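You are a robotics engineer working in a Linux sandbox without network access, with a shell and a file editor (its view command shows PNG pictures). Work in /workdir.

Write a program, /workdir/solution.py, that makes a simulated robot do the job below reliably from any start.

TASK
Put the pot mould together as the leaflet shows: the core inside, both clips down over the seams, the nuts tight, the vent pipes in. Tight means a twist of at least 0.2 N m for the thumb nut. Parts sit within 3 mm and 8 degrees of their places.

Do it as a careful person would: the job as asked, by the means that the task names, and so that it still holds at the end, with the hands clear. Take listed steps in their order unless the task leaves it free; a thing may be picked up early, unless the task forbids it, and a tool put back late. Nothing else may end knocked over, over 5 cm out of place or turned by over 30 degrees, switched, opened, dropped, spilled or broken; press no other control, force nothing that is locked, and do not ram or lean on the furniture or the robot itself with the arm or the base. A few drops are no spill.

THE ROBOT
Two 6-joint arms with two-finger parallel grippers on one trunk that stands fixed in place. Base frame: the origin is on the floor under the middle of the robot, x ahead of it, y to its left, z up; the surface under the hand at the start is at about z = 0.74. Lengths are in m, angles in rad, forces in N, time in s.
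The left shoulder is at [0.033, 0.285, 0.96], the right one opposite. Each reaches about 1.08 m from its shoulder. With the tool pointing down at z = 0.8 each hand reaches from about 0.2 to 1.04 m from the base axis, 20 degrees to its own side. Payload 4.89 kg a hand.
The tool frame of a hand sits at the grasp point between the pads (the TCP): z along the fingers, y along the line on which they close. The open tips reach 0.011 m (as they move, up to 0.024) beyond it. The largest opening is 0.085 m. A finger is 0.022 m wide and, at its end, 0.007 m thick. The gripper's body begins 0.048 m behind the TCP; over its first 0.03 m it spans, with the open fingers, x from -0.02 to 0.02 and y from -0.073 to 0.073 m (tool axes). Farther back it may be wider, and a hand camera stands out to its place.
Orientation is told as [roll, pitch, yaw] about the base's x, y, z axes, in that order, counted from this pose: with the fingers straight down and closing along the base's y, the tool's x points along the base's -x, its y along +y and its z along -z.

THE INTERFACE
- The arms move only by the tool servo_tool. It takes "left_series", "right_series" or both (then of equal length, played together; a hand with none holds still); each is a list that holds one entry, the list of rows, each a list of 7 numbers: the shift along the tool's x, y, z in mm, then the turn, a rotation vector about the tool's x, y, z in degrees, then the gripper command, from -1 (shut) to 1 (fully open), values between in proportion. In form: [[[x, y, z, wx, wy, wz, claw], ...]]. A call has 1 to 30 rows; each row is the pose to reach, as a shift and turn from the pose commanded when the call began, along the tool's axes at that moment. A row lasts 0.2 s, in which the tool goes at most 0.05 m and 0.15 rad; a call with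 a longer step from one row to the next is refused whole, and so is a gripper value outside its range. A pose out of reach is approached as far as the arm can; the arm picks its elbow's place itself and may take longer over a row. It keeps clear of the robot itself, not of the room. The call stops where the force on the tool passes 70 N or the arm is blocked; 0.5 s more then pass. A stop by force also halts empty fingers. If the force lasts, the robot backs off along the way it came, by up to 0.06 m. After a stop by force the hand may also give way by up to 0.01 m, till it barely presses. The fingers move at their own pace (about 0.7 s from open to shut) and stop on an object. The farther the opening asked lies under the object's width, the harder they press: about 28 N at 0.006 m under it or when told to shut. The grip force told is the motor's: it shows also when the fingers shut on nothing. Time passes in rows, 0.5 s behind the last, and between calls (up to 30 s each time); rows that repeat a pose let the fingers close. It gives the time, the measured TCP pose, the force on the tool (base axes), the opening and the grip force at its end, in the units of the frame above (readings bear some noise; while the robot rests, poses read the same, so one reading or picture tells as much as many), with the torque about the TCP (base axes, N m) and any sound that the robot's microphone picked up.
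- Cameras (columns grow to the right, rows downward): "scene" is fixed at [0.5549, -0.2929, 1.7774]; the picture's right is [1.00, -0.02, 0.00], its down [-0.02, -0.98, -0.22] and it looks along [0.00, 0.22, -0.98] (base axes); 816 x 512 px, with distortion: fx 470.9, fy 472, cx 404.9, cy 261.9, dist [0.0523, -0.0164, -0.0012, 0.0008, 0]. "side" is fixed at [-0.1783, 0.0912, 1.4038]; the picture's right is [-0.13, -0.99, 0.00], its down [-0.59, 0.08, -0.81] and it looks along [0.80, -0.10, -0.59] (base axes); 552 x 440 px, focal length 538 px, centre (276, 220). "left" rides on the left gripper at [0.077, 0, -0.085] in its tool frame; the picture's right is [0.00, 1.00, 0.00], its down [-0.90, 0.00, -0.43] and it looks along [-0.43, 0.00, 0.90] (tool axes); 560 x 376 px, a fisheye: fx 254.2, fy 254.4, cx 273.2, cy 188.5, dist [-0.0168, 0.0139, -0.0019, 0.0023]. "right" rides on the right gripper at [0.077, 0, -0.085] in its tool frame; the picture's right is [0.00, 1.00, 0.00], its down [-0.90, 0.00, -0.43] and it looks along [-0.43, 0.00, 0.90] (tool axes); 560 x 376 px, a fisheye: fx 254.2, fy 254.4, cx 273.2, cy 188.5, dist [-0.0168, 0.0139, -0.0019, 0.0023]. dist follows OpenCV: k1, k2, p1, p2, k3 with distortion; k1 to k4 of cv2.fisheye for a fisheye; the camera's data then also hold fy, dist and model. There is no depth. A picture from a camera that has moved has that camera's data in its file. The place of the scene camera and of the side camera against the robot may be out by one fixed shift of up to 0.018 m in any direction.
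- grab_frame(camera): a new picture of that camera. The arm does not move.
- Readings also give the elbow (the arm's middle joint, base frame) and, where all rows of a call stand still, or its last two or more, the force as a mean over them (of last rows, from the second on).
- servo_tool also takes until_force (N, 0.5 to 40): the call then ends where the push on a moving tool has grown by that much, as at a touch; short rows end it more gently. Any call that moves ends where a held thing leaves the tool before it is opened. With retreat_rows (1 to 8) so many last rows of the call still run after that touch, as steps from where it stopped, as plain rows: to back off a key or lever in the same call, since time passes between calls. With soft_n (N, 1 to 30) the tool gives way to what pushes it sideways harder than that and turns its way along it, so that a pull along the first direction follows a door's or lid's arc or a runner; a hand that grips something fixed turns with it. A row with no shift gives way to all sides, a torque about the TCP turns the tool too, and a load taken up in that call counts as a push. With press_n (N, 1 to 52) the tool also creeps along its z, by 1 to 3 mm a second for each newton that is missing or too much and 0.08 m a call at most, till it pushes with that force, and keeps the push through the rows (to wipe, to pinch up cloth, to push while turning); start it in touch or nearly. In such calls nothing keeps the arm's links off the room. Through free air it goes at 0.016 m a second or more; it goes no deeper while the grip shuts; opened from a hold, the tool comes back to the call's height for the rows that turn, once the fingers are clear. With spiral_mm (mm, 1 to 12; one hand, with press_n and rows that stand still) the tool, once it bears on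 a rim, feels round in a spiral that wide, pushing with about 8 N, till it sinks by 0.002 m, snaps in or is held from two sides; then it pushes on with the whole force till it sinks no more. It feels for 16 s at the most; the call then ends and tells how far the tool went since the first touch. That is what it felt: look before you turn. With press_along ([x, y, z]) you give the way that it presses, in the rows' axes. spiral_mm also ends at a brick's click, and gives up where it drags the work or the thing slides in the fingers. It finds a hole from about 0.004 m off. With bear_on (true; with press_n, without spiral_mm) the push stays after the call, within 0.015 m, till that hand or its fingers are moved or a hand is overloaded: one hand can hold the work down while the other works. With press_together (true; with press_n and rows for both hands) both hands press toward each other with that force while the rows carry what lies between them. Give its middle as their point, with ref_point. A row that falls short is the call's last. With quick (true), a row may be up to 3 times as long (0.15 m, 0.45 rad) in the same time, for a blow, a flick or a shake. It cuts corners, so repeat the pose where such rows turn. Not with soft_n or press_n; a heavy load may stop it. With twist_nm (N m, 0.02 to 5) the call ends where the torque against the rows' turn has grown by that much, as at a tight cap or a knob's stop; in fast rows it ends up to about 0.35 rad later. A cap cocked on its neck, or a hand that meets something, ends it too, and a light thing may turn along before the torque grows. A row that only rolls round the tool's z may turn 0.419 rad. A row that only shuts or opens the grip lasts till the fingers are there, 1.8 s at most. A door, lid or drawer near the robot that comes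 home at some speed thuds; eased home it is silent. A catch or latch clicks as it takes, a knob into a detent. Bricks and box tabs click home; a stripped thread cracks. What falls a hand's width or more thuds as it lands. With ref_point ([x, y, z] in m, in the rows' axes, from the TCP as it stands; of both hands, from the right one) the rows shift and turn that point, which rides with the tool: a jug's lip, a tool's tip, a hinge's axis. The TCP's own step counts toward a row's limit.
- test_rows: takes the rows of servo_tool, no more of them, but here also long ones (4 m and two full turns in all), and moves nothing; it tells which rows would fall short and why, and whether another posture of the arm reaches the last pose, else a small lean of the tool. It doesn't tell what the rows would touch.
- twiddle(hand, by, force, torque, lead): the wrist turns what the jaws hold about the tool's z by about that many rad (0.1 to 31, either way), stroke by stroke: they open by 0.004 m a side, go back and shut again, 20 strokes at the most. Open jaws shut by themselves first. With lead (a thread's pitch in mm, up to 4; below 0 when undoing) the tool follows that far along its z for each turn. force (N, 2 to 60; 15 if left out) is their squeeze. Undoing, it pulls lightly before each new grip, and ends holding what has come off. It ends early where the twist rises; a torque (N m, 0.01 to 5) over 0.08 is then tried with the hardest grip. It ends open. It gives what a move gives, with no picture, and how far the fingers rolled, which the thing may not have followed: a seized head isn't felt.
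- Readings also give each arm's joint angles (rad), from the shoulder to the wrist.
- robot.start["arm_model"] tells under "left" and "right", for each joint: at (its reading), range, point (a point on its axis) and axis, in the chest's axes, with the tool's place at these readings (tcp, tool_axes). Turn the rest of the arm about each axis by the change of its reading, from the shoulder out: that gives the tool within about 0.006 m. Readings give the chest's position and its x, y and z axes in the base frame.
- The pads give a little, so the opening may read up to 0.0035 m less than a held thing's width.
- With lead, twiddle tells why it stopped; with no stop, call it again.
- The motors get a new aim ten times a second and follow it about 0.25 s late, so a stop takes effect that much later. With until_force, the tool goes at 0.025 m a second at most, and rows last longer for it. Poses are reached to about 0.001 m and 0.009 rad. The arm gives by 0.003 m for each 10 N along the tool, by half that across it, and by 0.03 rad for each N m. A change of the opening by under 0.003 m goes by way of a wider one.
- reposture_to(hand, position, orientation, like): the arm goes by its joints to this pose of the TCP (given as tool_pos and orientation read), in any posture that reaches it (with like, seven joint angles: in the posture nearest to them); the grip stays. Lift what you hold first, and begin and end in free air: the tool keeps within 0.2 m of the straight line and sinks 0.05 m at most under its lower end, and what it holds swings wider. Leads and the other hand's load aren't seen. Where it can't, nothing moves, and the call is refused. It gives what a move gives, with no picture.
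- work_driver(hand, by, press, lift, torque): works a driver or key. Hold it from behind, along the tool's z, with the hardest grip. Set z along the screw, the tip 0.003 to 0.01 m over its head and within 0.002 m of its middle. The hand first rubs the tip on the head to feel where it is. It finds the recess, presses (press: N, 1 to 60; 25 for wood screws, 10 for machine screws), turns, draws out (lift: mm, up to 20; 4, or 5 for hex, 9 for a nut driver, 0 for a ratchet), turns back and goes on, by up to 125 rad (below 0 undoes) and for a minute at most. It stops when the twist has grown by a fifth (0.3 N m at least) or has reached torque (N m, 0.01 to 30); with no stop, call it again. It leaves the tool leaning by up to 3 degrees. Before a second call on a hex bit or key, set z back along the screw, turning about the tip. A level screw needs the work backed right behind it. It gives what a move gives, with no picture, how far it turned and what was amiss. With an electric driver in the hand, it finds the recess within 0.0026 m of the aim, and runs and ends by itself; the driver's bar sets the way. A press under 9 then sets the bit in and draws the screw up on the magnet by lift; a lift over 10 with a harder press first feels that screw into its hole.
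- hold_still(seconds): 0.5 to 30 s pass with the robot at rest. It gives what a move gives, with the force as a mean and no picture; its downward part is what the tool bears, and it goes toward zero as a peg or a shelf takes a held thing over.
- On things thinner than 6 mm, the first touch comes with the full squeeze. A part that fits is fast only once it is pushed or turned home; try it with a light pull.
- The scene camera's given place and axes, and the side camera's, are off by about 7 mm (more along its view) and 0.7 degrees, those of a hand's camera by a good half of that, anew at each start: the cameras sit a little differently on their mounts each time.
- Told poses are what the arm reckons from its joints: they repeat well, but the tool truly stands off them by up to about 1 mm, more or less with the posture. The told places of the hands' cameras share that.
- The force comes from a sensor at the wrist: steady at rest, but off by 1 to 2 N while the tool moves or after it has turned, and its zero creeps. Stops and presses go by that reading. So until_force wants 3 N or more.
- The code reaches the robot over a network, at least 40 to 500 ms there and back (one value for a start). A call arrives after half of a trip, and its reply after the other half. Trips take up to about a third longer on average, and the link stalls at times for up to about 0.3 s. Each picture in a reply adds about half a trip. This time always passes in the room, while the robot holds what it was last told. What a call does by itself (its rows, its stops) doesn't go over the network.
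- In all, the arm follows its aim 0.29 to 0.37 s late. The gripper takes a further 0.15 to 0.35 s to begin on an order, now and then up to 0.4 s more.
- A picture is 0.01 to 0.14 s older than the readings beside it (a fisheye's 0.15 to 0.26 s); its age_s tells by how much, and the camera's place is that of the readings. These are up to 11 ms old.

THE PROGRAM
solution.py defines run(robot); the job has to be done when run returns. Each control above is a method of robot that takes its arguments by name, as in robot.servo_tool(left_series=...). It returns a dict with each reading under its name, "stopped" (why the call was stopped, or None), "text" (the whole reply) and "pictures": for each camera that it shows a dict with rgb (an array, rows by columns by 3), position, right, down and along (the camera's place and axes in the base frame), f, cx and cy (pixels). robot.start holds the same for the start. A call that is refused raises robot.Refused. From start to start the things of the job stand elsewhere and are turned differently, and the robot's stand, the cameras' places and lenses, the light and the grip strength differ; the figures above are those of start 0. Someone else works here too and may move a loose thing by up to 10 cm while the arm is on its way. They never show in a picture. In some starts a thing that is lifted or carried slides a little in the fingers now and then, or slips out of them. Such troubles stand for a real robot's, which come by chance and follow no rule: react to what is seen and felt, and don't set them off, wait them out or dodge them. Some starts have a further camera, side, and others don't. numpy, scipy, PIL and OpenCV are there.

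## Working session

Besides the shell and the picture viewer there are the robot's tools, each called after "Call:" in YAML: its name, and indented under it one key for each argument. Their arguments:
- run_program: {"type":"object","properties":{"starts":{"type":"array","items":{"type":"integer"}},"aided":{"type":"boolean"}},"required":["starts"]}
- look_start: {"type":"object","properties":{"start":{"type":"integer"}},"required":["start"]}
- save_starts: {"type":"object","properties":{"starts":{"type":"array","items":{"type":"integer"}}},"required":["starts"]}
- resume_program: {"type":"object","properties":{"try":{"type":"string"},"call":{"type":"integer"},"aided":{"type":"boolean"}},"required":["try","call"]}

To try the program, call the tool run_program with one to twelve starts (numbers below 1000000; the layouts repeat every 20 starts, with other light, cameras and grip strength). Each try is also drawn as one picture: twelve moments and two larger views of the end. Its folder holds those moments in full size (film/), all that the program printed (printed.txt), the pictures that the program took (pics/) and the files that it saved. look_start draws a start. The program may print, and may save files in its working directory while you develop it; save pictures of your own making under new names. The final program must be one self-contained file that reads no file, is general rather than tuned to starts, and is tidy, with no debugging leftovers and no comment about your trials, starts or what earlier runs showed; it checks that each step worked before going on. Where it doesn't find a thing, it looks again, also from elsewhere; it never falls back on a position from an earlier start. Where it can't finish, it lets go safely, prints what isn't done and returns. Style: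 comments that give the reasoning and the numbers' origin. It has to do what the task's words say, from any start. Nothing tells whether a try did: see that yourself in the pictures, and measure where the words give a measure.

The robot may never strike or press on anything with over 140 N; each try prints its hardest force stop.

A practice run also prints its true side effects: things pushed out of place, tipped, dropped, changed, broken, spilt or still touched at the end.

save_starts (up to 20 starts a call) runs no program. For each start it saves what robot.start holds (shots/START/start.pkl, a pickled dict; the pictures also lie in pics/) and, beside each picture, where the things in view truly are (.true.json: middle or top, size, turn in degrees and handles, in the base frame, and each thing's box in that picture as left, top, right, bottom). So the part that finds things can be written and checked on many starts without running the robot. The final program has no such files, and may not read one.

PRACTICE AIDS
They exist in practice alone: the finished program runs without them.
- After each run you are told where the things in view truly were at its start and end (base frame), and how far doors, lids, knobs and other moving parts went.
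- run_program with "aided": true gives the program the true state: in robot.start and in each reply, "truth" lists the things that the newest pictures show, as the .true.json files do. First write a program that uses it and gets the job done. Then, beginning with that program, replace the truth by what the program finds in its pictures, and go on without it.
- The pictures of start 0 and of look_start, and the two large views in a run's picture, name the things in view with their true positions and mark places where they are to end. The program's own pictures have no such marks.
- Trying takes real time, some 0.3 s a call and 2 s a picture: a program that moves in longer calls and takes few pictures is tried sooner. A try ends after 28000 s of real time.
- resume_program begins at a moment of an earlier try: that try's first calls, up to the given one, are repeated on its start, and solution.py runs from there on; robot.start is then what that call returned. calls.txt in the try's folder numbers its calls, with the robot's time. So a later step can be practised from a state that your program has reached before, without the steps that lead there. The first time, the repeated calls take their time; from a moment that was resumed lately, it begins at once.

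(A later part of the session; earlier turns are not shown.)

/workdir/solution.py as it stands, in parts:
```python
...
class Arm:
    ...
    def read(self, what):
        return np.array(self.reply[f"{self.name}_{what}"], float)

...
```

Call:
run_program:
  starts: [120,121,122,123,124,125,126,127,128,129]

```text
start 120: the program ran to its end; ended at 1147 s after 277 calls; force stops 0; side effects: none; picture: runs/032_start120/film.png
truly, at the start (base frame, m): mould base middle [0.601, -0.022, 0.781], turned -58.0 degrees; mould core middle [0.432, -0.073, 0.759], turned -157.0 degrees; mould half middle [0.402, 0.219, 0.765], turned 150.0 degrees; seam clip middle [0.63, 0.152, 0.76], turned -52.0 degrees; mould half middle [0.344, 0.05, 0.765], turned -101.0 degrees; seam clip middle [0.531, 0.269, 0.76], turned 72.0 degrees; pouring plate middle [0.86, -0.136, 0.755], turned 127.0 degrees; vent pipe middle [0.625, -0.249, 0.778], turned 129.0 degrees; vent pipe middle [0.66, -0.293, 0.778], turned 129.0 degrees; thumb nut middle [0.705, -0.124, 0.747], turned -74.0 degrees; thumb nut middle [0.744, 0.037, 0.747], turned -14.0 degrees; leaflet middle [0.851, 0.184, 0.873], turned -54.0 degrees; pipe rack middle [0.642, -0.271, 0.75], turned -51.0 degrees
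truly, at the end (base frame, m): mould base middle [0.601, -0.022, 0.781], turned -58.0 degrees; mould core middle [0.601, -0.022, 0.777], turned -155.0 degrees; mould half middle [0.582, 0.008, 0.779], turned 122.0 degrees; seam clip middle [0.648, 0.007, 0.774], turned -57.0 degrees; mould half middle [0.62, -0.053, 0.779], turned -58.0 degrees; seam clip middle [0.553, -0.053, 0.774], turned 122.0 degrees; pouring plate middle [0.602, -0.023, 0.819], turned 122.0 degrees; vent pipe middle [0.576, -0.039, 0.83], turned 167.0 degrees; vent pipe middle [0.627, -0.007, 0.83], turned 137.0 degrees; thumb nut middle [0.633, -0.073, 0.819], turned -180.0 degrees; thumb nut middle [0.569, 0.029, 0.819], turned -101.0 degrees
truly, parts that move: teal mailer left inner wall turns from 90 (shut) to 0 (open) degrees: 0 at the start, 0 to 0 on the way, 0 at the end; teal mailer left wall top turns from 90 (shut) to 0 (open) degrees: 0 at the start, 0 to 0 on the way, 0 at the end; teal mailer left back ear turns from 90 (shut) to 0 (open) degrees: 0 at the start, 0 to 0 on the way, 0 at the end; teal mailer left lid wing turns from 90 (shut) to 0 (open) degrees: 0 at the start, 0 to 0 on the way, 0 at the end; teal mailer left outer wall turns from 90 (shut) to 0 (open) degrees: 0 at the start, 0 to 0 on the way, 0 at the end; teal mailer left front ear turns from 90 (shut) to 0 (open) degrees: -0 at the start, -0 to -0 on the way, -0 at the end

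start 121: the program ran to its end; ended at 967 s after 275 calls; force stops 0; side effects: none; picture: runs/032_start121/film.png
truly, at the start (base frame, m): mould base middle [0.514, -0.017, 0.781], turned -90.0 degrees; mould core middle [0.429, 0.129, 0.759], turned 29.0 degrees; mould half middle [0.429, 0.268, 0.765], turned -21.0 degrees; seam clip middle [0.377, -0.019, 0.76], turned -97.0 degrees; mould half middle [0.644, 0.301, 0.765], turned -105.0 degrees; seam clip middle [0.53, 0.11, 0.76], turned 11.0 degrees; pouring plate middle [0.594, -0.227, 0.755], turned -104.0 degrees; vent pipe middle [0.44, -0.208, 0.778], turned 69.0 degrees; vent pipe middle [0.42, -0.26, 0.778], turned 69.0 degrees; thumb nut middle [0.333, -0.186, 0.747], turned -87.0 degrees; thumb nut middle [0.394, -0.131, 0.747], turned -109.0 degrees; pipe rack middle [0.43, -0.234, 0.75], turned -111.0 degrees; leaflet middle [0.813, -0.061, 0.873], turned -83.0 degrees; teal mailer left inner wall middle [0.457, -0.451, 0.741], turned to 0.0 degrees (shut 90.0, open 0.0); teal mailer left wall top middle [0.457, -0.485, 0.741], turned to 0.0 degrees (shut 90.0, open 0.0); teal mailer left back ear middle [0.544, -0.53, 0.741], turned to 0.0 degrees (shut 90.0, open 0.0)
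truly, at the end (base frame, m): mould base middle [0.514, -0.017, 0.781], turned -90.0 degrees; mould core middle [0.514, -0.018, 0.777], turned 0.0 degrees; mould half middle [0.513, 0.02, 0.779], turned 90.0 degrees; seam clip middle [0.456, -0.017, 0.774], turned 89.0 degrees; mould half middle [0.514, -0.053, 0.779], turned -90.0 degrees; seam clip middle [0.569, -0.016, 0.774], turned -90.0 degrees; pouring plate middle [0.513, -0.017, 0.819], turned 90.0 degrees; vent pipe middle [0.483, -0.018, 0.83], turned 75.0 degrees; vent pipe middle [0.543, -0.018, 0.83], turned 75.0 degrees; thumb nut middle [0.514, -0.077, 0.819], turned 155.0 degrees; thumb nut middle [0.513, 0.043, 0.819], turned 136.0 degrees; teal mailer front wall middle [0.369, -0.65, 0.741], turned to 0.0 degrees (shut 90.0, open 0.0); teal mailer left front ear middle [0.37, -0.53, 0.741], turned to -0.0 degrees (shut 90.0, open 0.0); teal mailer middle [0.457, -0.65, 0.741], turned -90.0 degrees; teal mailer right front ear middle [0.37, -0.77, 0.741], turned to -0.0 degrees (shut 90.0, open 0.0); teal mailer left outer wall middle [0.457, -0.52, 0.741], turned to 0.0 degrees (shut 90.0, open 0.0)
truly, parts that move: teal mailer left inner wall turns from 90 (shut) to 0 (open) degrees: 0 at the start, 0 to 0 on the way, 0 at the end; teal mailer left wall top turns from 90 (shut) to 0 (open) degrees: 0 at the start, 0 to 0 on the way, 0 at the end; teal mailer left back ear turns from 90 (shut) to 0 (open) degrees: 0 at the start, 0 to 0 on the way, 0 at the end; teal mailer front wall turns from 90 (shut) to 0 (open) degrees: 0 at the start, 0 to 0 on the way, 0 at the end; teal mailer left front ear turns from 90 (shut) to 0 (open) degrees: -0 at the start, -0 to -0 on the way, -0 at the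 end; teal mailer right front ear turns from 90 (shut) to 0 (open) degrees: -0 at the start, -0 to -0 on the way, -0 at the end; teal mailer left outer wall turns from 90 (shut) to 0 (open) degrees: 0 at the start, 0 to 0 on the way, 0 at the end

start 122: the program ran to its end; ended at 1395 s after 384 calls; force stops 0; side effects: none; picture: runs/032_start122/film.png
truly, at the start (base frame, m): mould base middle [0.459, -0.028, 0.781], turned -91.0 degrees; mould core middle [0.528, 0.184, 0.759], turned 0.0 degrees; mould half middle [0.326, 0.279, 0.765], turned 11.0 degrees; seam clip middle [0.605, 0.031, 0.76], turned -168.0 degrees; mould half middle [0.506, 0.279, 0.765], turned -108.0 degrees; seam clip middle [0.325, 0.073, 0.76], turned 9.0 degrees; pouring plate middle [0.59, -0.282, 0.755], turned 76.0 degrees; vent pipe middle [0.473, -0.177, 0.778], turned 86.0 degrees; vent pipe middle [0.469, -0.233, 0.778], turned 86.0 degrees; thumb nut middle [0.372, 0.112, 0.747], turned -48.0 degrees; thumb nut middle [0.29, -0.179, 0.747], turned -114.0 degrees; pipe rack middle [0.471, -0.205, 0.75], turned -94.0 degrees; leaflet middle [0.739, 0.038, 0.873], turned -92.0 degrees; teal mailer left inner wall middle [0.407, -0.451, 0.741], turned to 0.0 degrees (shut 90.0, open 0.0); teal mailer left back ear middle [0.494, -0.53, 0.741], turned to 0.0 degrees (shut 90.0, open 0.0); teal mailer left lid wing middle [0.582, -0.54, 0.741], turned to 0.0 degrees (shut 90.0, open 0.0)
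truly, at the end (base frame, m): mould base middle [0.458, -0.029, 0.781], turned -91.0 degrees; mould core middle [0.457, -0.028, 0.777], turned -15.0 degrees; mould half middle [0.457, -0.064, 0.779], turned -91.0 degrees; seam clip middle [0.513, -0.029, 0.774], turned -91.0 degrees; mould half middle [0.458, 0.008, 0.779], turned 89.0 degrees; seam clip middle [0.4, -0.027, 0.774], turned 90.0 degrees; pouring plate middle [0.458, -0.029, 0.819], turned 89.0 degrees; vent pipe middle [0.428, -0.028, 0.83], turned 88.0 degrees; vent pipe middle [0.488, -0.029, 0.83], turned 89.0 degrees; thumb nut middle [0.459, 0.031, 0.819], turned 18.0 degrees; thumb nut middle [0.457, -0.089, 0.819], turned 85.0 degrees; teal mailer front wall middle [0.32, -0.65, 0.741], turned to 0.0 degrees (shut 90.0, open 0.0); teal mailer left front ear middle [0.321, -0.53, 0.741], turned to -0.0 degrees (shut 90.0, open 0.0); teal mailer middle [0.407, -0.65, 0.741], turned -90.0 degrees; teal mailer left outer wall middle [0.407, -0.52, 0.741], turned to 0.0 degrees (shut 90.0, open 0.0); teal mailer left wall top middle [0.407, -0.485, 0.741], turned to 0.0 degrees (shut 90.0, open 0.0)
truly, parts that move: teal mailer left inner wall turns from 90 (shut) to 0 (open) degrees: 0 at the start, 0 to 0 on the way, 0 at the end; teal mailer left back ear turns from 90 (shut) to 0 (open) degrees: 0 at the start, 0 to 0 on the way, 0 at the end; teal mailer left lid wing turns from 90 (shut) to 0 (open) degrees: 0 at the start, 0 to 0 on the way, 0 at the end; teal mailer left wall top turns from 90 (shut) to 0 (open) degrees: 0 at the start, 0 to 0 on the way, 0 at the end; teal mailer front wall turns from 90 (shut) to 0 (open) degrees: 0 at the start, 0 to 0 on the way, 0 at the end; teal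 mailer left front ear turns from 90 (shut) to 0 (open) degrees: -0 at the start, -0 to -0 on the way, -0 at the end; teal mailer left outer wall turns from 90 (shut) to 0 (open) degrees: 0 at the start, 0 to 0 on the way, 0 at the end
Trying again: the clip does not seem to be in its place.

start 123: the program ran to its end; ended at 1045 s after 306 calls; force stops 0; side effects: none; picture: runs/032_start123/film.png
truly, at the start (base frame, m): mould base middle [0.565, -0.113, 0.781], turned 178.0 degrees; mould core middle [0.53, 0.216, 0.759], turned -77.0 degrees; mould half middle [0.395, 0.172, 0.765], turned -29.0 degrees; seam clip middle [0.43, -0.123, 0.76], turned -98.0 degrees; mould half middle [0.401, 0.027, 0.765], turned -178.0 degrees; seam clip middle [0.649, 0.107, 0.76], turned 76.0 degrees; pouring plate middle [0.595, -0.295, 0.755], turned -103.0 degrees; vent pipe middle [0.415, -0.308, 0.778], turned 111.0 degrees; vent pipe middle [0.435, -0.36, 0.778], turned 111.0 degrees; thumb nut middle [0.377, -0.096, 0.747], turned 68.0 degrees; thumb nut middle [0.427, -0.185, 0.747], turned -23.0 degrees; teal mailer left lid wing middle [0.632, -0.64, 0.741], turned to 0.0 degrees (shut 90.0, open 0.0); teal mailer left back ear middle [0.544, -0.63, 0.741], turned to 0.0 degrees (shut 90.0, open 0.0); teal mailer left inner wall middle [0.457, -0.551, 0.741], turned to 0.0 degrees (shut 90.0, open 0.0); teal mailer left wall top middle [0.457, -0.585, 0.741], turned to 0.0 degrees (shut 90.0, open 0.0); teal mailer left outer wall middle [0.457, -0.62, 0.741], turned to 0.0 degrees (shut 90.0, open 0.0)
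truly, at the end (base frame, m): mould base middle [0.564, -0.113, 0.781], turned 177.0 degrees; mould core middle [0.564, -0.113, 0.777], turned -80.0 degrees; mould half middle [0.6, -0.114, 0.779], turned -3.0 degrees; seam clip middle [0.562, -0.168, 0.774], turned 177.0 degrees; mould half middle [0.528, -0.111, 0.779], turned 178.0 degrees; seam clip middle [0.567, -0.055, 0.774], turned -3.0 degrees; pouring plate middle [0.564, -0.113, 0.819], turned 177.0 degrees; vent pipe middle [0.563, -0.143, 0.83], turned 103.0 degrees; vent pipe middle [0.566, -0.083, 0.83], turned 102.0 degrees; thumb nut middle [0.504, -0.11, 0.819], turned 36.0 degrees; thumb nut middle [0.624, -0.116, 0.819], turned -52.0 degrees; teal mailer left front ear middle [0.371, -0.63, 0.741], turned to -0.0 degrees (shut 90.0, open 0.0); teal mailer front wall middle [0.37, -0.75, 0.741], turned to 0.0 degrees (shut 90.0, open 0.0); teal mailer left wall top middle [0.457, -0.585, 0.741], turned to 0.0 degrees (shut 90.0, open 0.0); teal mailer left outer wall middle [0.457, -0.62, 0.741], turned to 0.0 degrees (shut 90.0, open 0.0); teal mailer left inner wall middle [0.457, -0.551, 0.741], turned to 0.0 degrees (shut 90.0, open 0.0)
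truly, parts that move: teal mailer left lid wing turns from 90 (shut) to 0 (open) degrees: 0 at the start, 0 to 0 on the way, 0 at the end; teal mailer left back ear turns from 90 (shut) to 0 (open) degrees: 0 at the start, 0 to 0 on the way, 0 at the end; teal mailer left inner wall turns from 90 (shut) to 0 (open) degrees: 0 at the start, 0 to 0 on the way, 0 at the end; teal mailer left wall top turns from 90 (shut) to 0 (open) degrees: 0 at the start, 0 to 0 on the way, 0 at the end; teal mailer left outer wall turns from 90 (shut) to 0 (open) degrees: 0 at the start, 0 to 0 on the way, 0 at the end; teal mailer left front ear turns from 90 (shut) to 0 (open) degrees: -0 at the start, -0 to -0 on the way, -0 at the end; teal mailer front wall turns from 90 (shut) to 0 (open) degrees: 0 at the start, 0 to 0 on the way, 0 at the end
Trying again: the half does not stand as it seemed to.

start 124: the program ran to its end; ended at 1385 s after 502 calls; force stops 0; side effects: none; picture: runs/032_start124/film.png
truly, at the start (base frame, m): mould base middle [0.602, 0.004, 0.781], turned -138.0 degrees; mould core middle [0.582, 0.191, 0.759], turned 27.0 degrees; mould half middle [0.381, 0.086, 0.765], turned -36.0 degrees; seam clip middle [0.668, 0.176, 0.76], turned 87.0 degrees; mould half middle [0.494, 0.28, 0.765], turned 94.0 degrees; seam clip middle [0.74, 0.053, 0.76], turned 95.0 degrees; pouring plate middle [0.792, -0.046, 0.755], turned -45.0 degrees; vent pipe middle [0.672, -0.105, 0.778], turned 132.0 degrees; vent pipe middle [0.709, -0.147, 0.778], turned 132.0 degrees; thumb nut middle [0.567, -0.128, 0.747], turned -51.0 degrees; thumb nut middle [0.877, -0.136, 0.747], turned 42.0 degrees; pipe rack middle [0.69, -0.126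, 0.75], turned -48.0 degrees; teal mailer left inner wall middle [0.889, -0.314, 0.741], turned to 0.0 degrees (shut 90.0, open 0.0); teal mailer left front ear middle [0.884, -0.431, 0.741], turned to -0.0 degrees (shut 90.0, open 0.0); teal mailer left wall top middle [0.914, -0.338, 0.741], turned to 0.0 degrees (shut 90.0, open 0.0); teal mailer left outer wall middle [0.938, -0.363, 0.741], turned to 0.0 degrees (shut 90.0, open 0.0)
truly, at the end (base frame, m): mould base middle [0.602, 0.004, 0.781], turned -138.0 degrees; mould core middle [0.602, 0.004, 0.777], turned 25.0 degrees; mould half middle [0.576, -0.02, 0.779], turned -137.0 degrees; seam clip middle [0.564, 0.046, 0.774], turned 43.0 degrees; mould half middle [0.629, 0.029, 0.779], turned 43.0 degrees; seam clip middle [0.641, -0.037, 0.774], turned -136.0 degrees; pouring plate middle [0.602, 0.005, 0.819], turned 43.0 degrees; vent pipe middle [0.582, 0.026, 0.83], turned 88.0 degrees; vent pipe middle [0.623, -0.017, 0.83], turned 134.0 degrees; thumb nut middle [0.558, -0.036, 0.819], turned -67.0 degrees; thumb nut middle [0.646, 0.045, 0.819], turned 89.0 degrees
truly, parts that move: teal mailer left inner wall turns from 90 (shut) to 0 (open) degrees: 0 at the start, 0 to 0 on the way, 0 at the end; teal mailer left front ear turns from 90 (shut) to 0 (open) degrees: -0 at the start, -0 to -0 on the way, -0 at the end; teal mailer left wall top turns from 90 (shut) to 0 (open) degrees: 0 at the start, 0 to 0 on the way, 0 at the end; teal mailer left outer wall turns from 90 (shut) to 0 (open) degrees: 0 at the start, 0 to 0 on the way, 0 at the end; teal mailer left back ear turns from 90 (shut) to 0 (open) degrees: 0 at the start, 0 to 0 on the way, 0 at the end; teal mailer left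 lid wing turns from 90 (shut) to 0 (open) degrees: 0 at the start, 0 to 0 on the way, 0 at the end
Trying again: the part slipped out of the fingers.
Trying again: the nut does not stand as it seemed to.
Trying again: the part slipped out of the fingers.

start 125: the program ran to its end; ended at 1006 s after 319 calls; force stops 0; side effects: none; picture: runs/032_start125/film.png
truly, at the start (base frame, m): mould base middle [0.66, 0.009, 0.781], turned 89.0 degrees; mould core middle [0.48, 0.038, 0.759], turned -76.0 degrees; mould half middle [0.413, 0.341, 0.765], turned 176.0 degrees; seam clip middle [0.702, 0.161, 0.76], turned 71.0 degrees; mould half middle [0.585, 0.28, 0.765], turned 111.0 degrees; seam clip middle [0.478, 0.212, 0.76], turned 37.0 degrees; pouring plate middle [0.684, -0.239, 0.755], turned 109.0 degrees; vent pipe middle [0.507, -0.063, 0.778], turned 74.0 degrees; vent pipe middle [0.492, -0.117, 0.778], turned 74.0 degrees; thumb nut middle [0.549, 0.167, 0.747], turned -65.0 degrees; thumb nut middle [0.391, 0.046, 0.747], turned 130.0 degrees; teal mailer left inner wall middle [0.507, -0.351, 0.741], turned to 0.0 degrees (shut 90.0, open 0.0); teal mailer left wall top middle [0.507, -0.385, 0.741], turned to 0.0 degrees (shut 90.0, open 0.0); teal mailer left back ear middle [0.594, -0.43, 0.741], turned to 0.0 degrees (shut 90.0, open 0.0); pipe rack middle [0.499, -0.09, 0.75], turned -106.0 degrees; teal mailer left lid wing middle [0.682, -0.44, 0.741], turned to 0.0 degrees (shut 90.0, open 0.0)
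truly, at the end (base frame, m): mould base middle [0.66, 0.009, 0.781], turned 89.0 degrees; mould core middle [0.659, 0.009, 0.777], turned -48.0 degrees; mould half middle [0.661, 0.046, 0.779], turned 88.0 degrees; seam clip middle [0.603, 0.011, 0.774], turned 88.0 degrees; mould half middle [0.659, -0.027, 0.779], turned -91.0 degrees; seam clip middle [0.716, 0.008, 0.774], turned -91.0 degrees; pouring plate middle [0.66, 0.009, 0.819], turned -91.0 degrees; vent pipe middle [0.63, 0.01, 0.83], turned 73.0 degrees; vent pipe middle [0.691, 0.009, 0.83], turned 74.0 degrees; thumb nut middle [0.658, -0.051, 0.819], turned -9.0 degrees; thumb nut middle [0.661, 0.069, 0.819], turned -166.0 degrees; teal mailer front wall middle [0.419, -0.55, 0.741], turned to 0.0 degrees (shut 90.0, open 0.0); teal mailer right front ear middle [0.42, -0.67, 0.741], turned to -0.0 degrees (shut 90.0, open 0.0); teal mailer left front ear middle [0.42, -0.43, 0.741], turned to -0.0 degrees (shut 90.0, open 0.0); teal mailer middle [0.507, -0.55, 0.741], turned -90.0 degrees; teal mailer right outer wall middle [0.507, -0.68, 0.741], turned to -0.0 degrees (shut 90.0, open 0.0)
truly, parts that move: teal mailer left inner wall turns from 90 (shut) to 0 (open) degrees: 0 at the start, 0 to 0 on the way, 0 at the end; teal mailer left wall top turns from 90 (shut) to 0 (open) degrees: 0 at the start, 0 to 0 on the way, 0 at the end; teal mailer left back ear turns from 90 (shut) to 0 (open) degrees: 0 at the start, 0 to 0 on the way, 0 at the end; teal mailer left lid wing turns from 90 (shut) to 0 (open) degrees: 0 at the start, 0 to 0 on the way, 0 at the end; teal mailer front wall turns from 90 (shut) to 0 (open) degrees: 0 at the start, 0 to 0 on the way, 0 at the end; teal mailer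 right front ear turns from 90 (shut) to 0 (open) degrees: -0 at the start, -0 to -0 on the way, -0 at the end; teal mailer left front ear turns from 90 (shut) to 0 (open) degrees: -0 at the start, -0 to -0 on the way, -0 at the end; teal mailer right outer wall turns from 90 (shut) to 0 (open) degrees: -0 at the start, -0 to -0 on the way, -0 at the end
Trying again: the part slipped out of the fingers.

start 126: the program ran to its end; ended at 1111 s after 280 calls; force stops 0; side effects: none; picture: runs/032_start126/film.png
truly, at the start (base frame, m): mould base middle [0.687, -0.053, 0.781], turned 22.0 degrees; mould core middle [0.856, 0.15, 0.759], turned -94.0 degrees; mould half middle [0.672, 0.195, 0.765], turned 127.0 degrees; seam clip middle [0.578, 0.077, 0.76], turned -179.0 degrees; mould half middle [0.828, 0.265, 0.765], turned -81.0 degrees; seam clip middle [0.537, 0.033, 0.76], turned 80.0 degrees; pouring plate middle [0.826, -0.259, 0.755], turned -75.0 degrees; vent pipe middle [0.629, -0.22, 0.778], turned 94.0 degrees; vent pipe middle [0.634, -0.276, 0.778], turned 94.0 degrees; thumb nut middle [0.851, -0.053, 0.747], turned -33.0 degrees; thumb nut middle [0.543, -0.101, 0.747], turned 5.0 degrees; pipe rack middle [0.631, -0.248, 0.75], turned -86.0 degrees; teal mailer left inner wall middle [0.657, -0.501, 0.741], turned to 0.0 degrees (shut 90.0, open 0.0); teal mailer left wall top middle [0.657, -0.535, 0.741], turned to 0.0 degrees (shut 90.0, open 0.0); teal mailer left outer wall middle [0.657, -0.57, 0.741], turned to 0.0 degrees (shut 90.0, open 0.0); teal mailer left back ear middle [0.744, -0.58, 0.741], turned to 0.0 degrees (shut 90.0, open 0.0)
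truly, at the end (base frame, m): mould base middle [0.687, -0.053, 0.781], turned 21.0 degrees; mould core middle [0.687, -0.053, 0.777], turned -88.0 degrees; mould half middle [0.653, -0.066, 0.779], turned -159.0 degrees; seam clip middle [0.707, -0.106, 0.774], turned -158.0 degrees; mould half middle [0.72, -0.04, 0.779], turned 21.0 degrees; seam clip middle [0.666, 0.0, 0.774], turned 23.0 degrees; pouring plate middle [0.687, -0.052, 0.819], turned 21.0 degrees; vent pipe middle [0.698, -0.08, 0.83], turned 96.0 degrees; vent pipe middle [0.676, -0.025, 0.83], turned 96.0 degrees; thumb nut middle [0.743, -0.031, 0.819], turned -52.0 degrees; thumb nut middle [0.631, -0.075, 0.819], turned 2.0 degrees; teal mailer left front ear middle [0.571, -0.58, 0.741], turned to -0.0 degrees (shut 90.0, open 0.0); teal mailer front wall middle [0.57, -0.7, 0.741], turned to 0.0 degrees (shut 90.0, open 0.0)
truly, parts that move: teal mailer left inner wall turns from 90 (shut) to 0 (open) degrees: 0 at the start, 0 to 0 on the way, 0 at the end; teal mailer left wall top turns from 90 (shut) to 0 (open) degrees: 0 at the start, 0 to 0 on the way, 0 at the end; teal mailer left outer wall turns from 90 (shut) to 0 (open) degrees: 0 at the start, 0 to 0 on the way, 0 at the end; teal mailer left back ear turns from 90 (shut) to 0 (open) degrees: 0 at the start, 0 to 0 on the way, 0 at the end; teal mailer left front ear turns from 90 (shut) to 0 (open) degrees: -0 at the start, -0 to -0 on the way, -0 at the end; teal mailer front wall turns from 90 (shut) to 0 (open) degrees: 0 at the start, 0 to 0 on the way, 0 at the end; teal mailer left lid wing turns from 90 (shut) to 0 (open) degrees: 0 at the start, 0 to 0 on the way, 0 at the end

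start 127: the program ran to its end; ended at 1035 s after 277 calls; force stops 0; side effects: none; picture: runs/032_start127/film.png
truly, at the start (base frame, m): mould base middle [0.362, -0.147, 0.781], turned -8.0 degrees; mould core middle [0.492, -0.011, 0.759], turned -17.0 degrees; mould half middle [0.336, 0.122, 0.765], turned -13.0 degrees; seam clip middle [0.525, -0.116, 0.76], turned -10.0 degrees; mould half middle [0.474, 0.124, 0.765], turned -18.0 degrees; seam clip middle [0.573, 0.077, 0.76], turned 36.0 degrees; pouring plate middle [0.587, -0.405, 0.755], turned -4.0 degrees; vent pipe middle [0.452, -0.287, 0.778], turned 64.0 degrees; vent pipe middle [0.427, -0.337, 0.778], turned 64.0 degrees; thumb nut middle [0.334, -0.369, 0.747], turned 153.0 degrees; thumb nut middle [0.561, -0.173, 0.747], turned 143.0 degrees; teal mailer left lid wing middle [0.532, -0.64, 0.741], turned to 0.0 degrees (shut 90.0, open 0.0); leaflet middle [0.727, -0.067, 0.873], turned -82.0 degrees; teal mailer left back ear middle [0.444, -0.63, 0.741], turned to 0.0 degrees (shut 90.0, open 0.0); teal mailer left inner wall middle [0.357, -0.551, 0.741], turned to 0.0 degrees (shut 90.0, open 0.0); pipe rack middle [0.439, -0.312, 0.75], turned -116.0 degrees
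truly, at the end (base frame, m): mould base middle [0.361, -0.147, 0.781], turned -8.0 degrees; mould core middle [0.361, -0.147, 0.777], turned -10.0 degrees; mould half middle [0.326, -0.143, 0.779], turned 172.0 degrees; seam clip middle [0.368, -0.092, 0.774], turned -7.0 degrees; mould half middle [0.397, -0.152, 0.779], turned -8.0 degrees; seam clip middle [0.353, -0.204, 0.774], turned 172.0 degrees; pouring plate middle [0.362, -0.148, 0.819], turned -8.0 degrees; vent pipe middle [0.357, -0.177, 0.83], turned 142.0 degrees; vent pipe middle [0.365, -0.118, 0.83], turned 67.0 degrees; thumb nut middle [0.302, -0.139, 0.819], turned -4.0 degrees; thumb nut middle [0.421, -0.155, 0.819], turned -16.0 degrees; teal mailer left front ear middle [0.271, -0.63, 0.741], turned to -0.0 degrees (shut 90.0, open 0.0); teal mailer left wall top middle [0.357, -0.585, 0.741], turned to 0.0 degrees (shut 90.0, open 0.0); teal mailer left outer wall middle [0.357, -0.62, 0.741], turned to 0.0 degrees (shut 90.0, open 0.0); teal mailer left inner wall middle [0.357, -0.551, 0.741], turned to 0.0 degrees (shut 90.0, open 0.0); teal mailer front wall middle [0.27, -0.75, 0.741], turned to 0.0 degrees (shut 90.0, open 0.0)
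truly, parts that move: teal mailer left lid wing turns from 90 (shut) to 0 (open) degrees: 0 at the start, 0 to 0 on the way, 0 at the end; teal mailer left back ear turns from 90 (shut) to 0 (open) degrees: 0 at the start, 0 to 0 on the way, 0 at the end; teal mailer left inner wall turns from 90 (shut) to 0 (open) degrees: 0 at the start, 0 to 0 on the way, 0 at the end; teal mailer left wall top turns from 90 (shut) to 0 (open) degrees: 0 at the start, 0 to 0 on the way, 0 at the end; teal mailer left front ear turns from 90 (shut) to 0 (open) degrees: -0 at the start, -0 to -0 on the way, -0 at the end; teal mailer left outer wall turns from 90 (shut) to 0 (open) degrees: 0 at the start, 0 to 0 on the way, 0 at the end; teal mailer front wall turns from 90 (shut) to 0 (open) degrees: 0 at the start, 0 to 0 on the way, 0 at the end

start 128: the program ran to its end; ended at 1202 s after 282 calls; force stops 0; side effects: none; picture: runs/032_start128/film.png
truly, at the start (base frame, m): mould base middle [0.434, -0.033, 0.781], turned 5.0 degrees; mould core middle [0.37, 0.154, 0.759], turned 23.0 degrees; mould half middle [0.407, 0.272, 0.765], turned 47.0 degrees; seam clip middle [0.393, 0.091, 0.76], turned -81.0 degrees; mould half middle [0.591, 0.172, 0.765], turned -8.0 degrees; seam clip middle [0.653, -0.131, 0.76], turned -52.0 degrees; pouring plate middle [0.364, -0.201, 0.755], turned -11.0 degrees; vent pipe middle [0.554, -0.159, 0.778], turned 101.0 degrees; vent pipe middle [0.564, -0.214, 0.778], turned 101.0 degrees; thumb nut middle [0.462, -0.363, 0.747], turned 4.0 degrees; thumb nut middle [0.484, -0.249, 0.747], turned 131.0 degrees; leaflet middle [0.802, -0.179, 0.873], turned -88.0 degrees; pipe rack middle [0.559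, -0.187, 0.75], turned -79.0 degrees; teal mailer left inner wall middle [0.457, -0.501, 0.741], turned to 0.0 degrees (shut 90.0, open 0.0); teal mailer left wall top middle [0.457, -0.535, 0.741], turned to 0.0 degrees (shut 90.0, open 0.0); teal mailer left back ear middle [0.544, -0.58, 0.741], turned to 0.0 degrees (shut 90.0, open 0.0)
truly, at the end (base frame, m): mould base middle [0.434, -0.033, 0.781], turned 4.0 degrees; mould core middle [0.434, -0.033, 0.777], turned 13.0 degrees; mould half middle [0.47, -0.03, 0.779], turned 4.0 degrees; seam clip middle [0.43, 0.025, 0.774], turned 5.0 degrees; mould half middle [0.398, -0.035, 0.779], turned -176.0 degrees; seam clip middle [0.437, -0.089, 0.774], turned -176.0 degrees; pouring plate middle [0.434, -0.033, 0.819], turned 4.0 degrees; vent pipe middle [0.433, -0.004, 0.83], turned 109.0 degrees; vent pipe middle [0.437, -0.064, 0.83], turned 109.0 degrees; thumb nut middle [0.374, -0.037, 0.819], turned -13.0 degrees; thumb nut middle [0.494, -0.028, 0.819], turned 87.0 degrees; teal mailer left front ear middle [0.37, -0.58, 0.741], turned to -0.0 degrees (shut 90.0, open 0.0); teal mailer front wall middle [0.369, -0.7, 0.741], turned to 0.0 degrees (shut 90.0, open 0.0); teal mailer left outer wall middle [0.457, -0.57, 0.741], turned to 0.0 degrees (shut 90.0, open 0.0); teal mailer left wall top middle [0.457, -0.535, 0.741], turned to 0.0 degrees (shut 90.0, open 0.0); teal mailer left inner wall middle [0.457, -0.501, 0.741], turned to 0.0 degrees (shut 90.0, open 0.0)
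truly, parts that move: teal mailer left inner wall turns from 90 (shut) to 0 (open) degrees: 0 at the start, 0 to 0 on the way, 0 at the end; teal mailer left wall top turns from 90 (shut) to 0 (open) degrees: 0 at the start, 0 to 0 on the way, 0 at the end; teal mailer left back ear turns from 90 (shut) to 0 (open) degrees: 0 at the start, 0 to 0 on the way, 0 at the end; teal mailer left front ear turns from 90 (shut) to 0 (open) degrees: -0 at the start, -0 to -0 on the way, -0 at the end; teal mailer front wall turns from 90 (shut) to 0 (open) degrees: 0 at the start, 0 to 0 on the way, 0 at the end; teal mailer left outer wall turns from 90 (shut) to 0 (open) degrees: 0 at the start, 0 to 0 on the way, 0 at the end

start 129: the program ran to its end; ended at 1221 s after 313 calls; force stops 0; side effects: none; picture: runs/032_start129/film.png
truly, at the start (base frame, m): mould base middle [0.377, 0.006, 0.781], turned 179.0 degrees; mould core middle [0.342, -0.191, 0.759], turned -128.0 degrees; mould half middle [0.337, 0.229, 0.765], turned 4.0 degrees; seam clip middle [0.355, 0.14, 0.76], turned -126.0 degrees; mould half middle [0.495, 0.167, 0.765], turned 52.0 degrees; seam clip middle [0.534, 0.063, 0.76], turned 37.0 degrees; pouring plate middle [0.548, -0.165, 0.755], turned -84.0 degrees; vent pipe middle [0.452, -0.142, 0.778], turned 71.0 degrees; vent pipe middle [0.434, -0.195, 0.778], turned 71.0 degrees; thumb nut middle [0.417, -0.347, 0.747], turned 104.0 degrees; thumb nut middle [0.474, -0.322, 0.747], turned 81.0 degrees; pipe rack middle [0.443, -0.168, 0.75], turned -109.0 degrees; leaflet middle [0.754, 0.037, 0.873], turned -94.0 degrees; teal mailer left lid wing middle [0.582, -0.54, 0.741], turned to 0.0 degrees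 (shut 90.0, open 0.0); teal mailer left inner wall middle [0.407, -0.451, 0.741], turned to 0.0 degrees (shut 90.0, open 0.0); teal mailer left back ear middle [0.494, -0.53, 0.741], turned to 0.0 degrees (shut 90.0, open 0.0)
truly, at the end (base frame, m): mould base middle [0.377, 0.006, 0.781], turned 180.0 degrees; mould core middle [0.378, 0.006, 0.777], turned -129.0 degrees; mould half middle [0.413, 0.006, 0.779], turned 0.0 degrees; seam clip middle [0.376, -0.049, 0.774], turned 180.0 degrees; mould half middle [0.341, 0.007, 0.779], turned 180.0 degrees; seam clip middle [0.377, 0.063, 0.774], turned 0.0 degrees; pouring plate middle [0.378, 0.007, 0.819], turned -1.0 degrees; vent pipe middle [0.378, -0.023, 0.83], turned 74.0 degrees; vent pipe middle [0.378, 0.037, 0.83], turned -106.0 degrees; thumb nut middle [0.437, 0.006, 0.819], turned -47.0 degrees; thumb nut middle [0.317, 0.007, 0.819], turned 53.0 degrees; teal mailer front wall middle [0.319, -0.65, 0.741], turned to 0.0 degrees (shut 90.0, open 0.0); teal mailer left front ear middle [0.32, -0.53, 0.741], turned to -0.0 degrees (shut 90.0, open 0.0); teal mailer middle [0.407, -0.65, 0.741], turned -90.0 degrees; teal mailer left outer wall middle [0.407, -0.52, 0.741], turned to 0.0 degrees (shut 90.0, open 0.0); teal mailer left wall top middle [0.407, -0.485, 0.741], turned to 0.0 degrees (shut 90.0, open 0.0)
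truly, parts that move: teal mailer left lid wing turns from 90 (shut) to 0 (open) degrees: 0 at the start, 0 to 0 on the way, 0 at the end; teal mailer left inner wall turns from 90 (shut) to 0 (open) degrees: 0 at the start, 0 to 0 on the way, 0 at the end; teal mailer left back ear turns from 90 (shut) to 0 (open) degrees: 0 at the start, 0 to 0 on the way, 0 at the end; teal mailer front wall turns from 90 (shut) to 0 (open) degrees: 0 at the start, 0 to 0 on the way, 0 at the end; teal mailer left front ear turns from 90 (shut) to 0 (open) degrees: -0 at the start, -0 to -0 on the way, -0 at the end; teal mailer left outer wall turns from 90 (shut) to 0 (open) degrees: 0 at the start, 0 to 0 on the way, 0 at the end; teal mailer left wall top turns from 90 (shut) to 0 (open) degrees: 0 at the start, 0 to 0 on the way, 0 at the end
Trying again: the part slipped out of the fingers.
```

```bash
cd /workdir && python3 - <<'EOF'
s=open('chk.py').read()
new='''E={
120:[(601,-22,-58),(601,-22),(582,8,122),(620,-53,-58),(648,7,-57),(553,-53,122),(602,-23,122),(576,-39),(627,-7),(633,-73),(569,29)],
121:[(514,-17,-90),(514,-18),(513,20,90),(514,-53,-90),(456,-17,89),(569,-16,-90),(513,-17,90),(483,-18),(543,-18),(514,-77),(513,43)],
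122:[(458,-29,-91),(457,-28),(457,-64,-91),(458,8,89),(513,-29,-91),(400,-27,90),(458,-29,89),(428,-28),(488,-29),(459,31),(457,-89)],
123:[(564,-113,177),(564,-113),(600,-114,-3),(528,-111,178),(562,-168,177),(567,-55,-3),(564,-113,177),(563,-143),(566,-83),(504,-110),(624,-116)],
124:[(602,4,-138),(602,4),(576,-20,-137),(629,29,43),(564,46,43),(641,-37,-136),(602,5,43),(582,26),(623,-17),(558,-36),(646,45)],
125:[(660,9,89),(659,9),(661,46,88),(659,-27,-91),(603,11,88),(716,8,-91),(660,9,-91),(630,10),(691,9),(658,-51),(661,69)],
126:[(687,-53,21),(687,-53),(653,-66,-159),(720,-40,21),(707,-106,-158),(666,0,23),(687,-52,21),(698,-80),(676,-25),(743,-31),(631,-75)],
127:[(361,-147,-8),(361,-147),(326,-143,172),(397,-152,-8),(368,-92,-7),(353,-204,172),(362,-148,-8),(357,-177),(365,-118),(302,-139),(421,-155)],
128:[(434,-33,4),(434,-33),(470,-30,4),(398,-35,-176),(430,25,5),(437,-89,-176),(434,-33,4),(433,-4),(437,-64),(374,-37),(494,-28)],
129:[(377,6,180),(378,6),(413,6,0),(341,7,180),(376,-49,180),(377,63,0),(378,7,-1),(378,-23),(378,37),(437,6),(317,7)]}
'''
exec(s[:s.index('E={')]+new+s[s.index("N=["):])
EOF
for s in 120 121 122 123 124 125 126 127 128 129; do echo "$s twiddles $(grep -c twiddle runs/032_start$s/calls.txt): $(cat runs/032_start$s/printed.txt | tr '\n' ' ')"; done; cmp solution.py final_v3.py && cmp solution.py runs/032_start129/solution.py && echo same; grep -nE "open\(|pickle|import " solution.py
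```

```text
120 core 0.0 half 0.5 half 0.5 clip 1.5(r55.2) clip 1.0(r57.1) plate 1.4 pipe 1.2 pipe 1.1 nut 0.2 nut 0.2 max yaw 1
121 core 1.0 half 1.4 half 0.0 clip 1.3(r58.0) clip 2.0(r55.0) plate 1.0 pipe 1.4 pipe 1.4 nut 0.0 nut 1.0 max yaw 1
122 core 1.4 half 1.1 half 1.2 clip 2.0(r55.0) clip 1.7(r58.0) plate 0.0 pipe 0.5 pipe 0.5 nut 0.0 nut 0.0 max yaw 1
123 core 0.0 half 0.9 half 0.1 clip 1.9(r55.0) clip 1.4(r58.1) plate 0.0 pipe 0.6 pipe 0.4 nut 0.2 nut 0.2 max yaw 1
124 core 0.0 half 0.8 half 0.9 clip 0.1(r56.6) clip 1.6(r56.6) plate 1.0 pipe 0.3 pipe 1.6 nut 0.6 nut 1.0 max yaw 2
125 core 1.0 half 1.1 half 0.4 clip 1.1(r57.0) clip 0.7(r56.0) plate 0.0 pipe 0.5 pipe 1.1 nut 1.0 nut 0.0 max yaw 1
126 core 0.0 half 0.4 half 0.6 clip 0.3(r56.6) clip 0.7(r57.0) plate 1.0 pipe 1.0 pipe 0.2 nut 0.5 nut 0.5 max yaw 2
127 core 0.0 half 1.2 half 0.4 clip 1.5(r55.4) clip 0.9(r57.6) plate 1.4 pipe 0.3 pipe 0.7 nut 0.5 nut 0.7 max yaw 1
128 core 0.0 half 0.5 half 0.5 clip 1.4(r58.1) clip 1.1(r56.1) plate 0.0 pipe 1.4 pipe 1.4 nut 0.2 nut 0.8 max yaw 1
129 core 1.0 half 0.0 half 1.0 clip 2.0(r55.0) clip 0.3(r57.0) plate 1.4 pipe 1.4 pipe 1.4 nut 0.0 nut 1.0 max yaw 1
120 twiddles 9: 
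121 twiddles 6: 
122 twiddles 8: Trying again: the clip does not seem to be in its place. 
123 twiddles 6: Trying again: the half does not stand as it seemed to. 
124 twiddles 6: Trying again: the part slipped out of the fingers. Trying again: the nut does not stand as it seemed to. Trying again: the part slipped out of the fingers. 
125 twiddles 6: Trying again: the part slipped out of the fingers. 
126 twiddles 7: 
127 twiddles 6: 
128 twiddles 10: 
129 twiddles 9: Trying again: the part slipped out of the fingers. 
same
10:import contextlib
11:import copy
12:import itertools
13:import math
14:import re
16:import cv2
17:import numpy as np
18:from scipy import ndimage
19:from scipy.optimize import least_squares
20:from scipy.spatial.distance import cdist
21:from scipy.spatial.transform import Rotation
```

View /workdir/runs/032_start124/film.png

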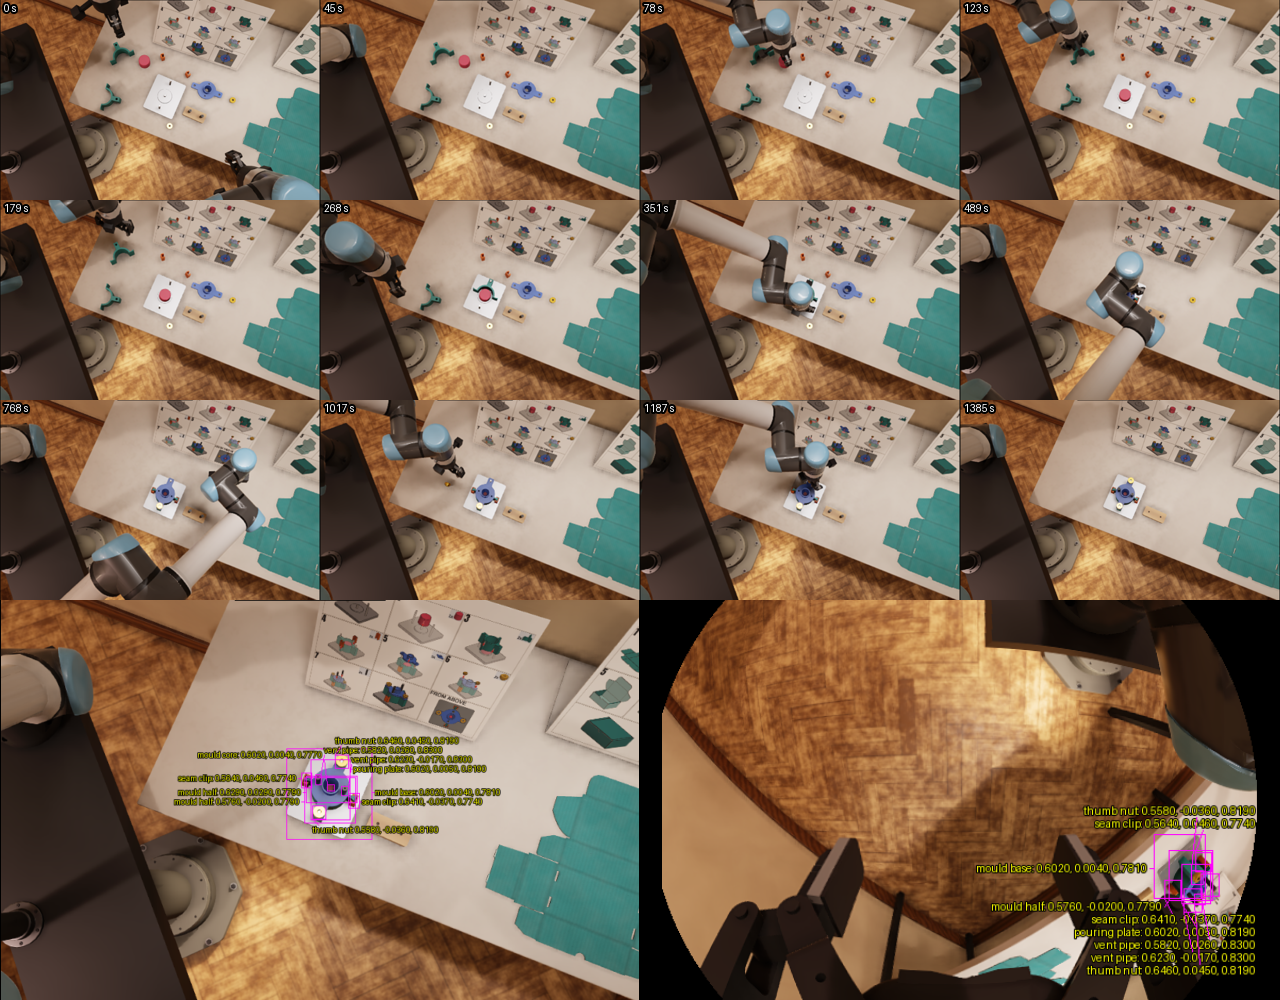

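View /workdir/runs/032_start129/film.png

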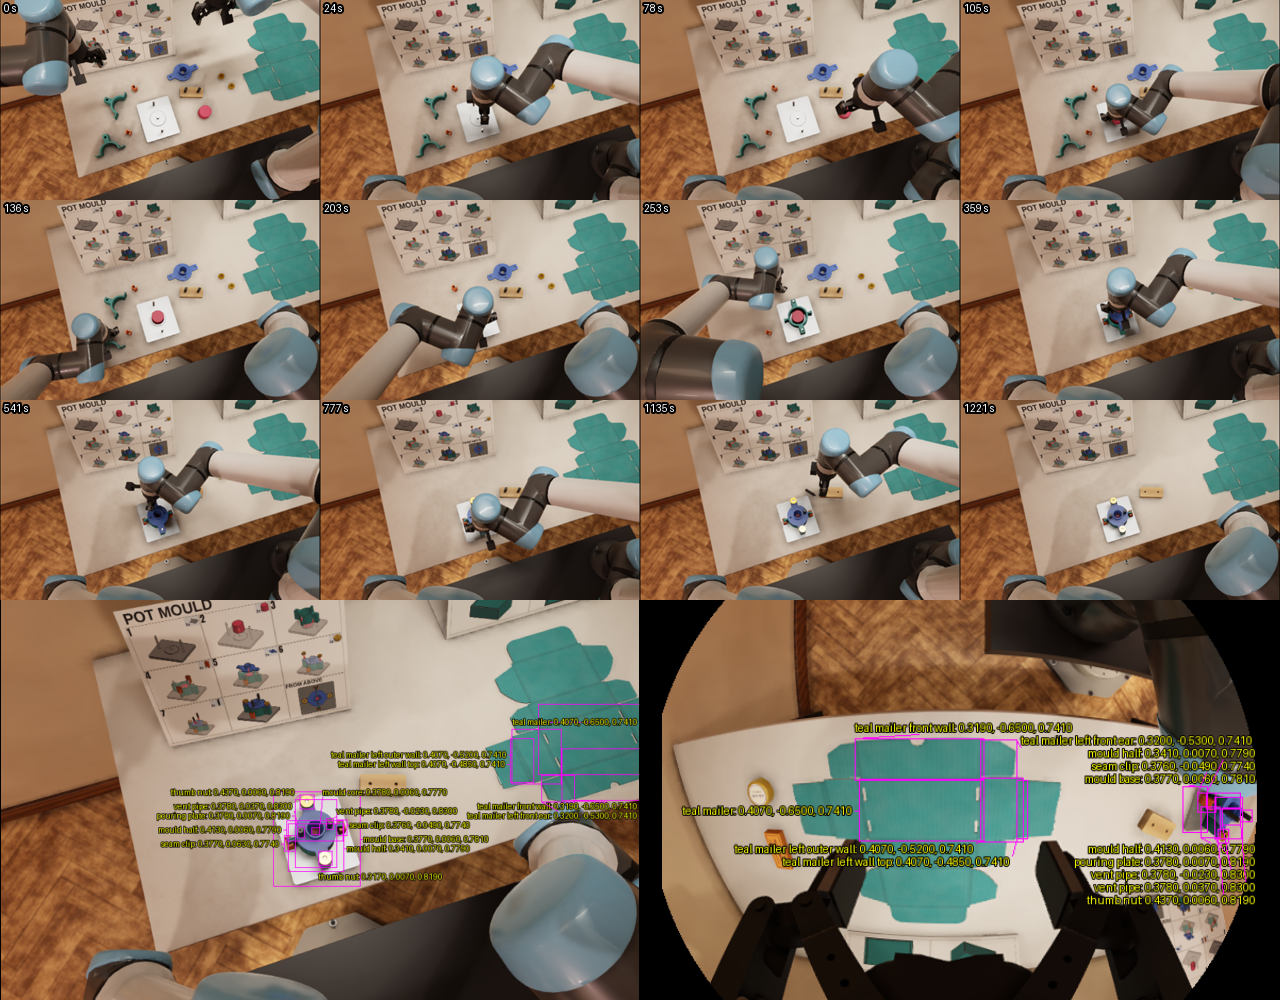

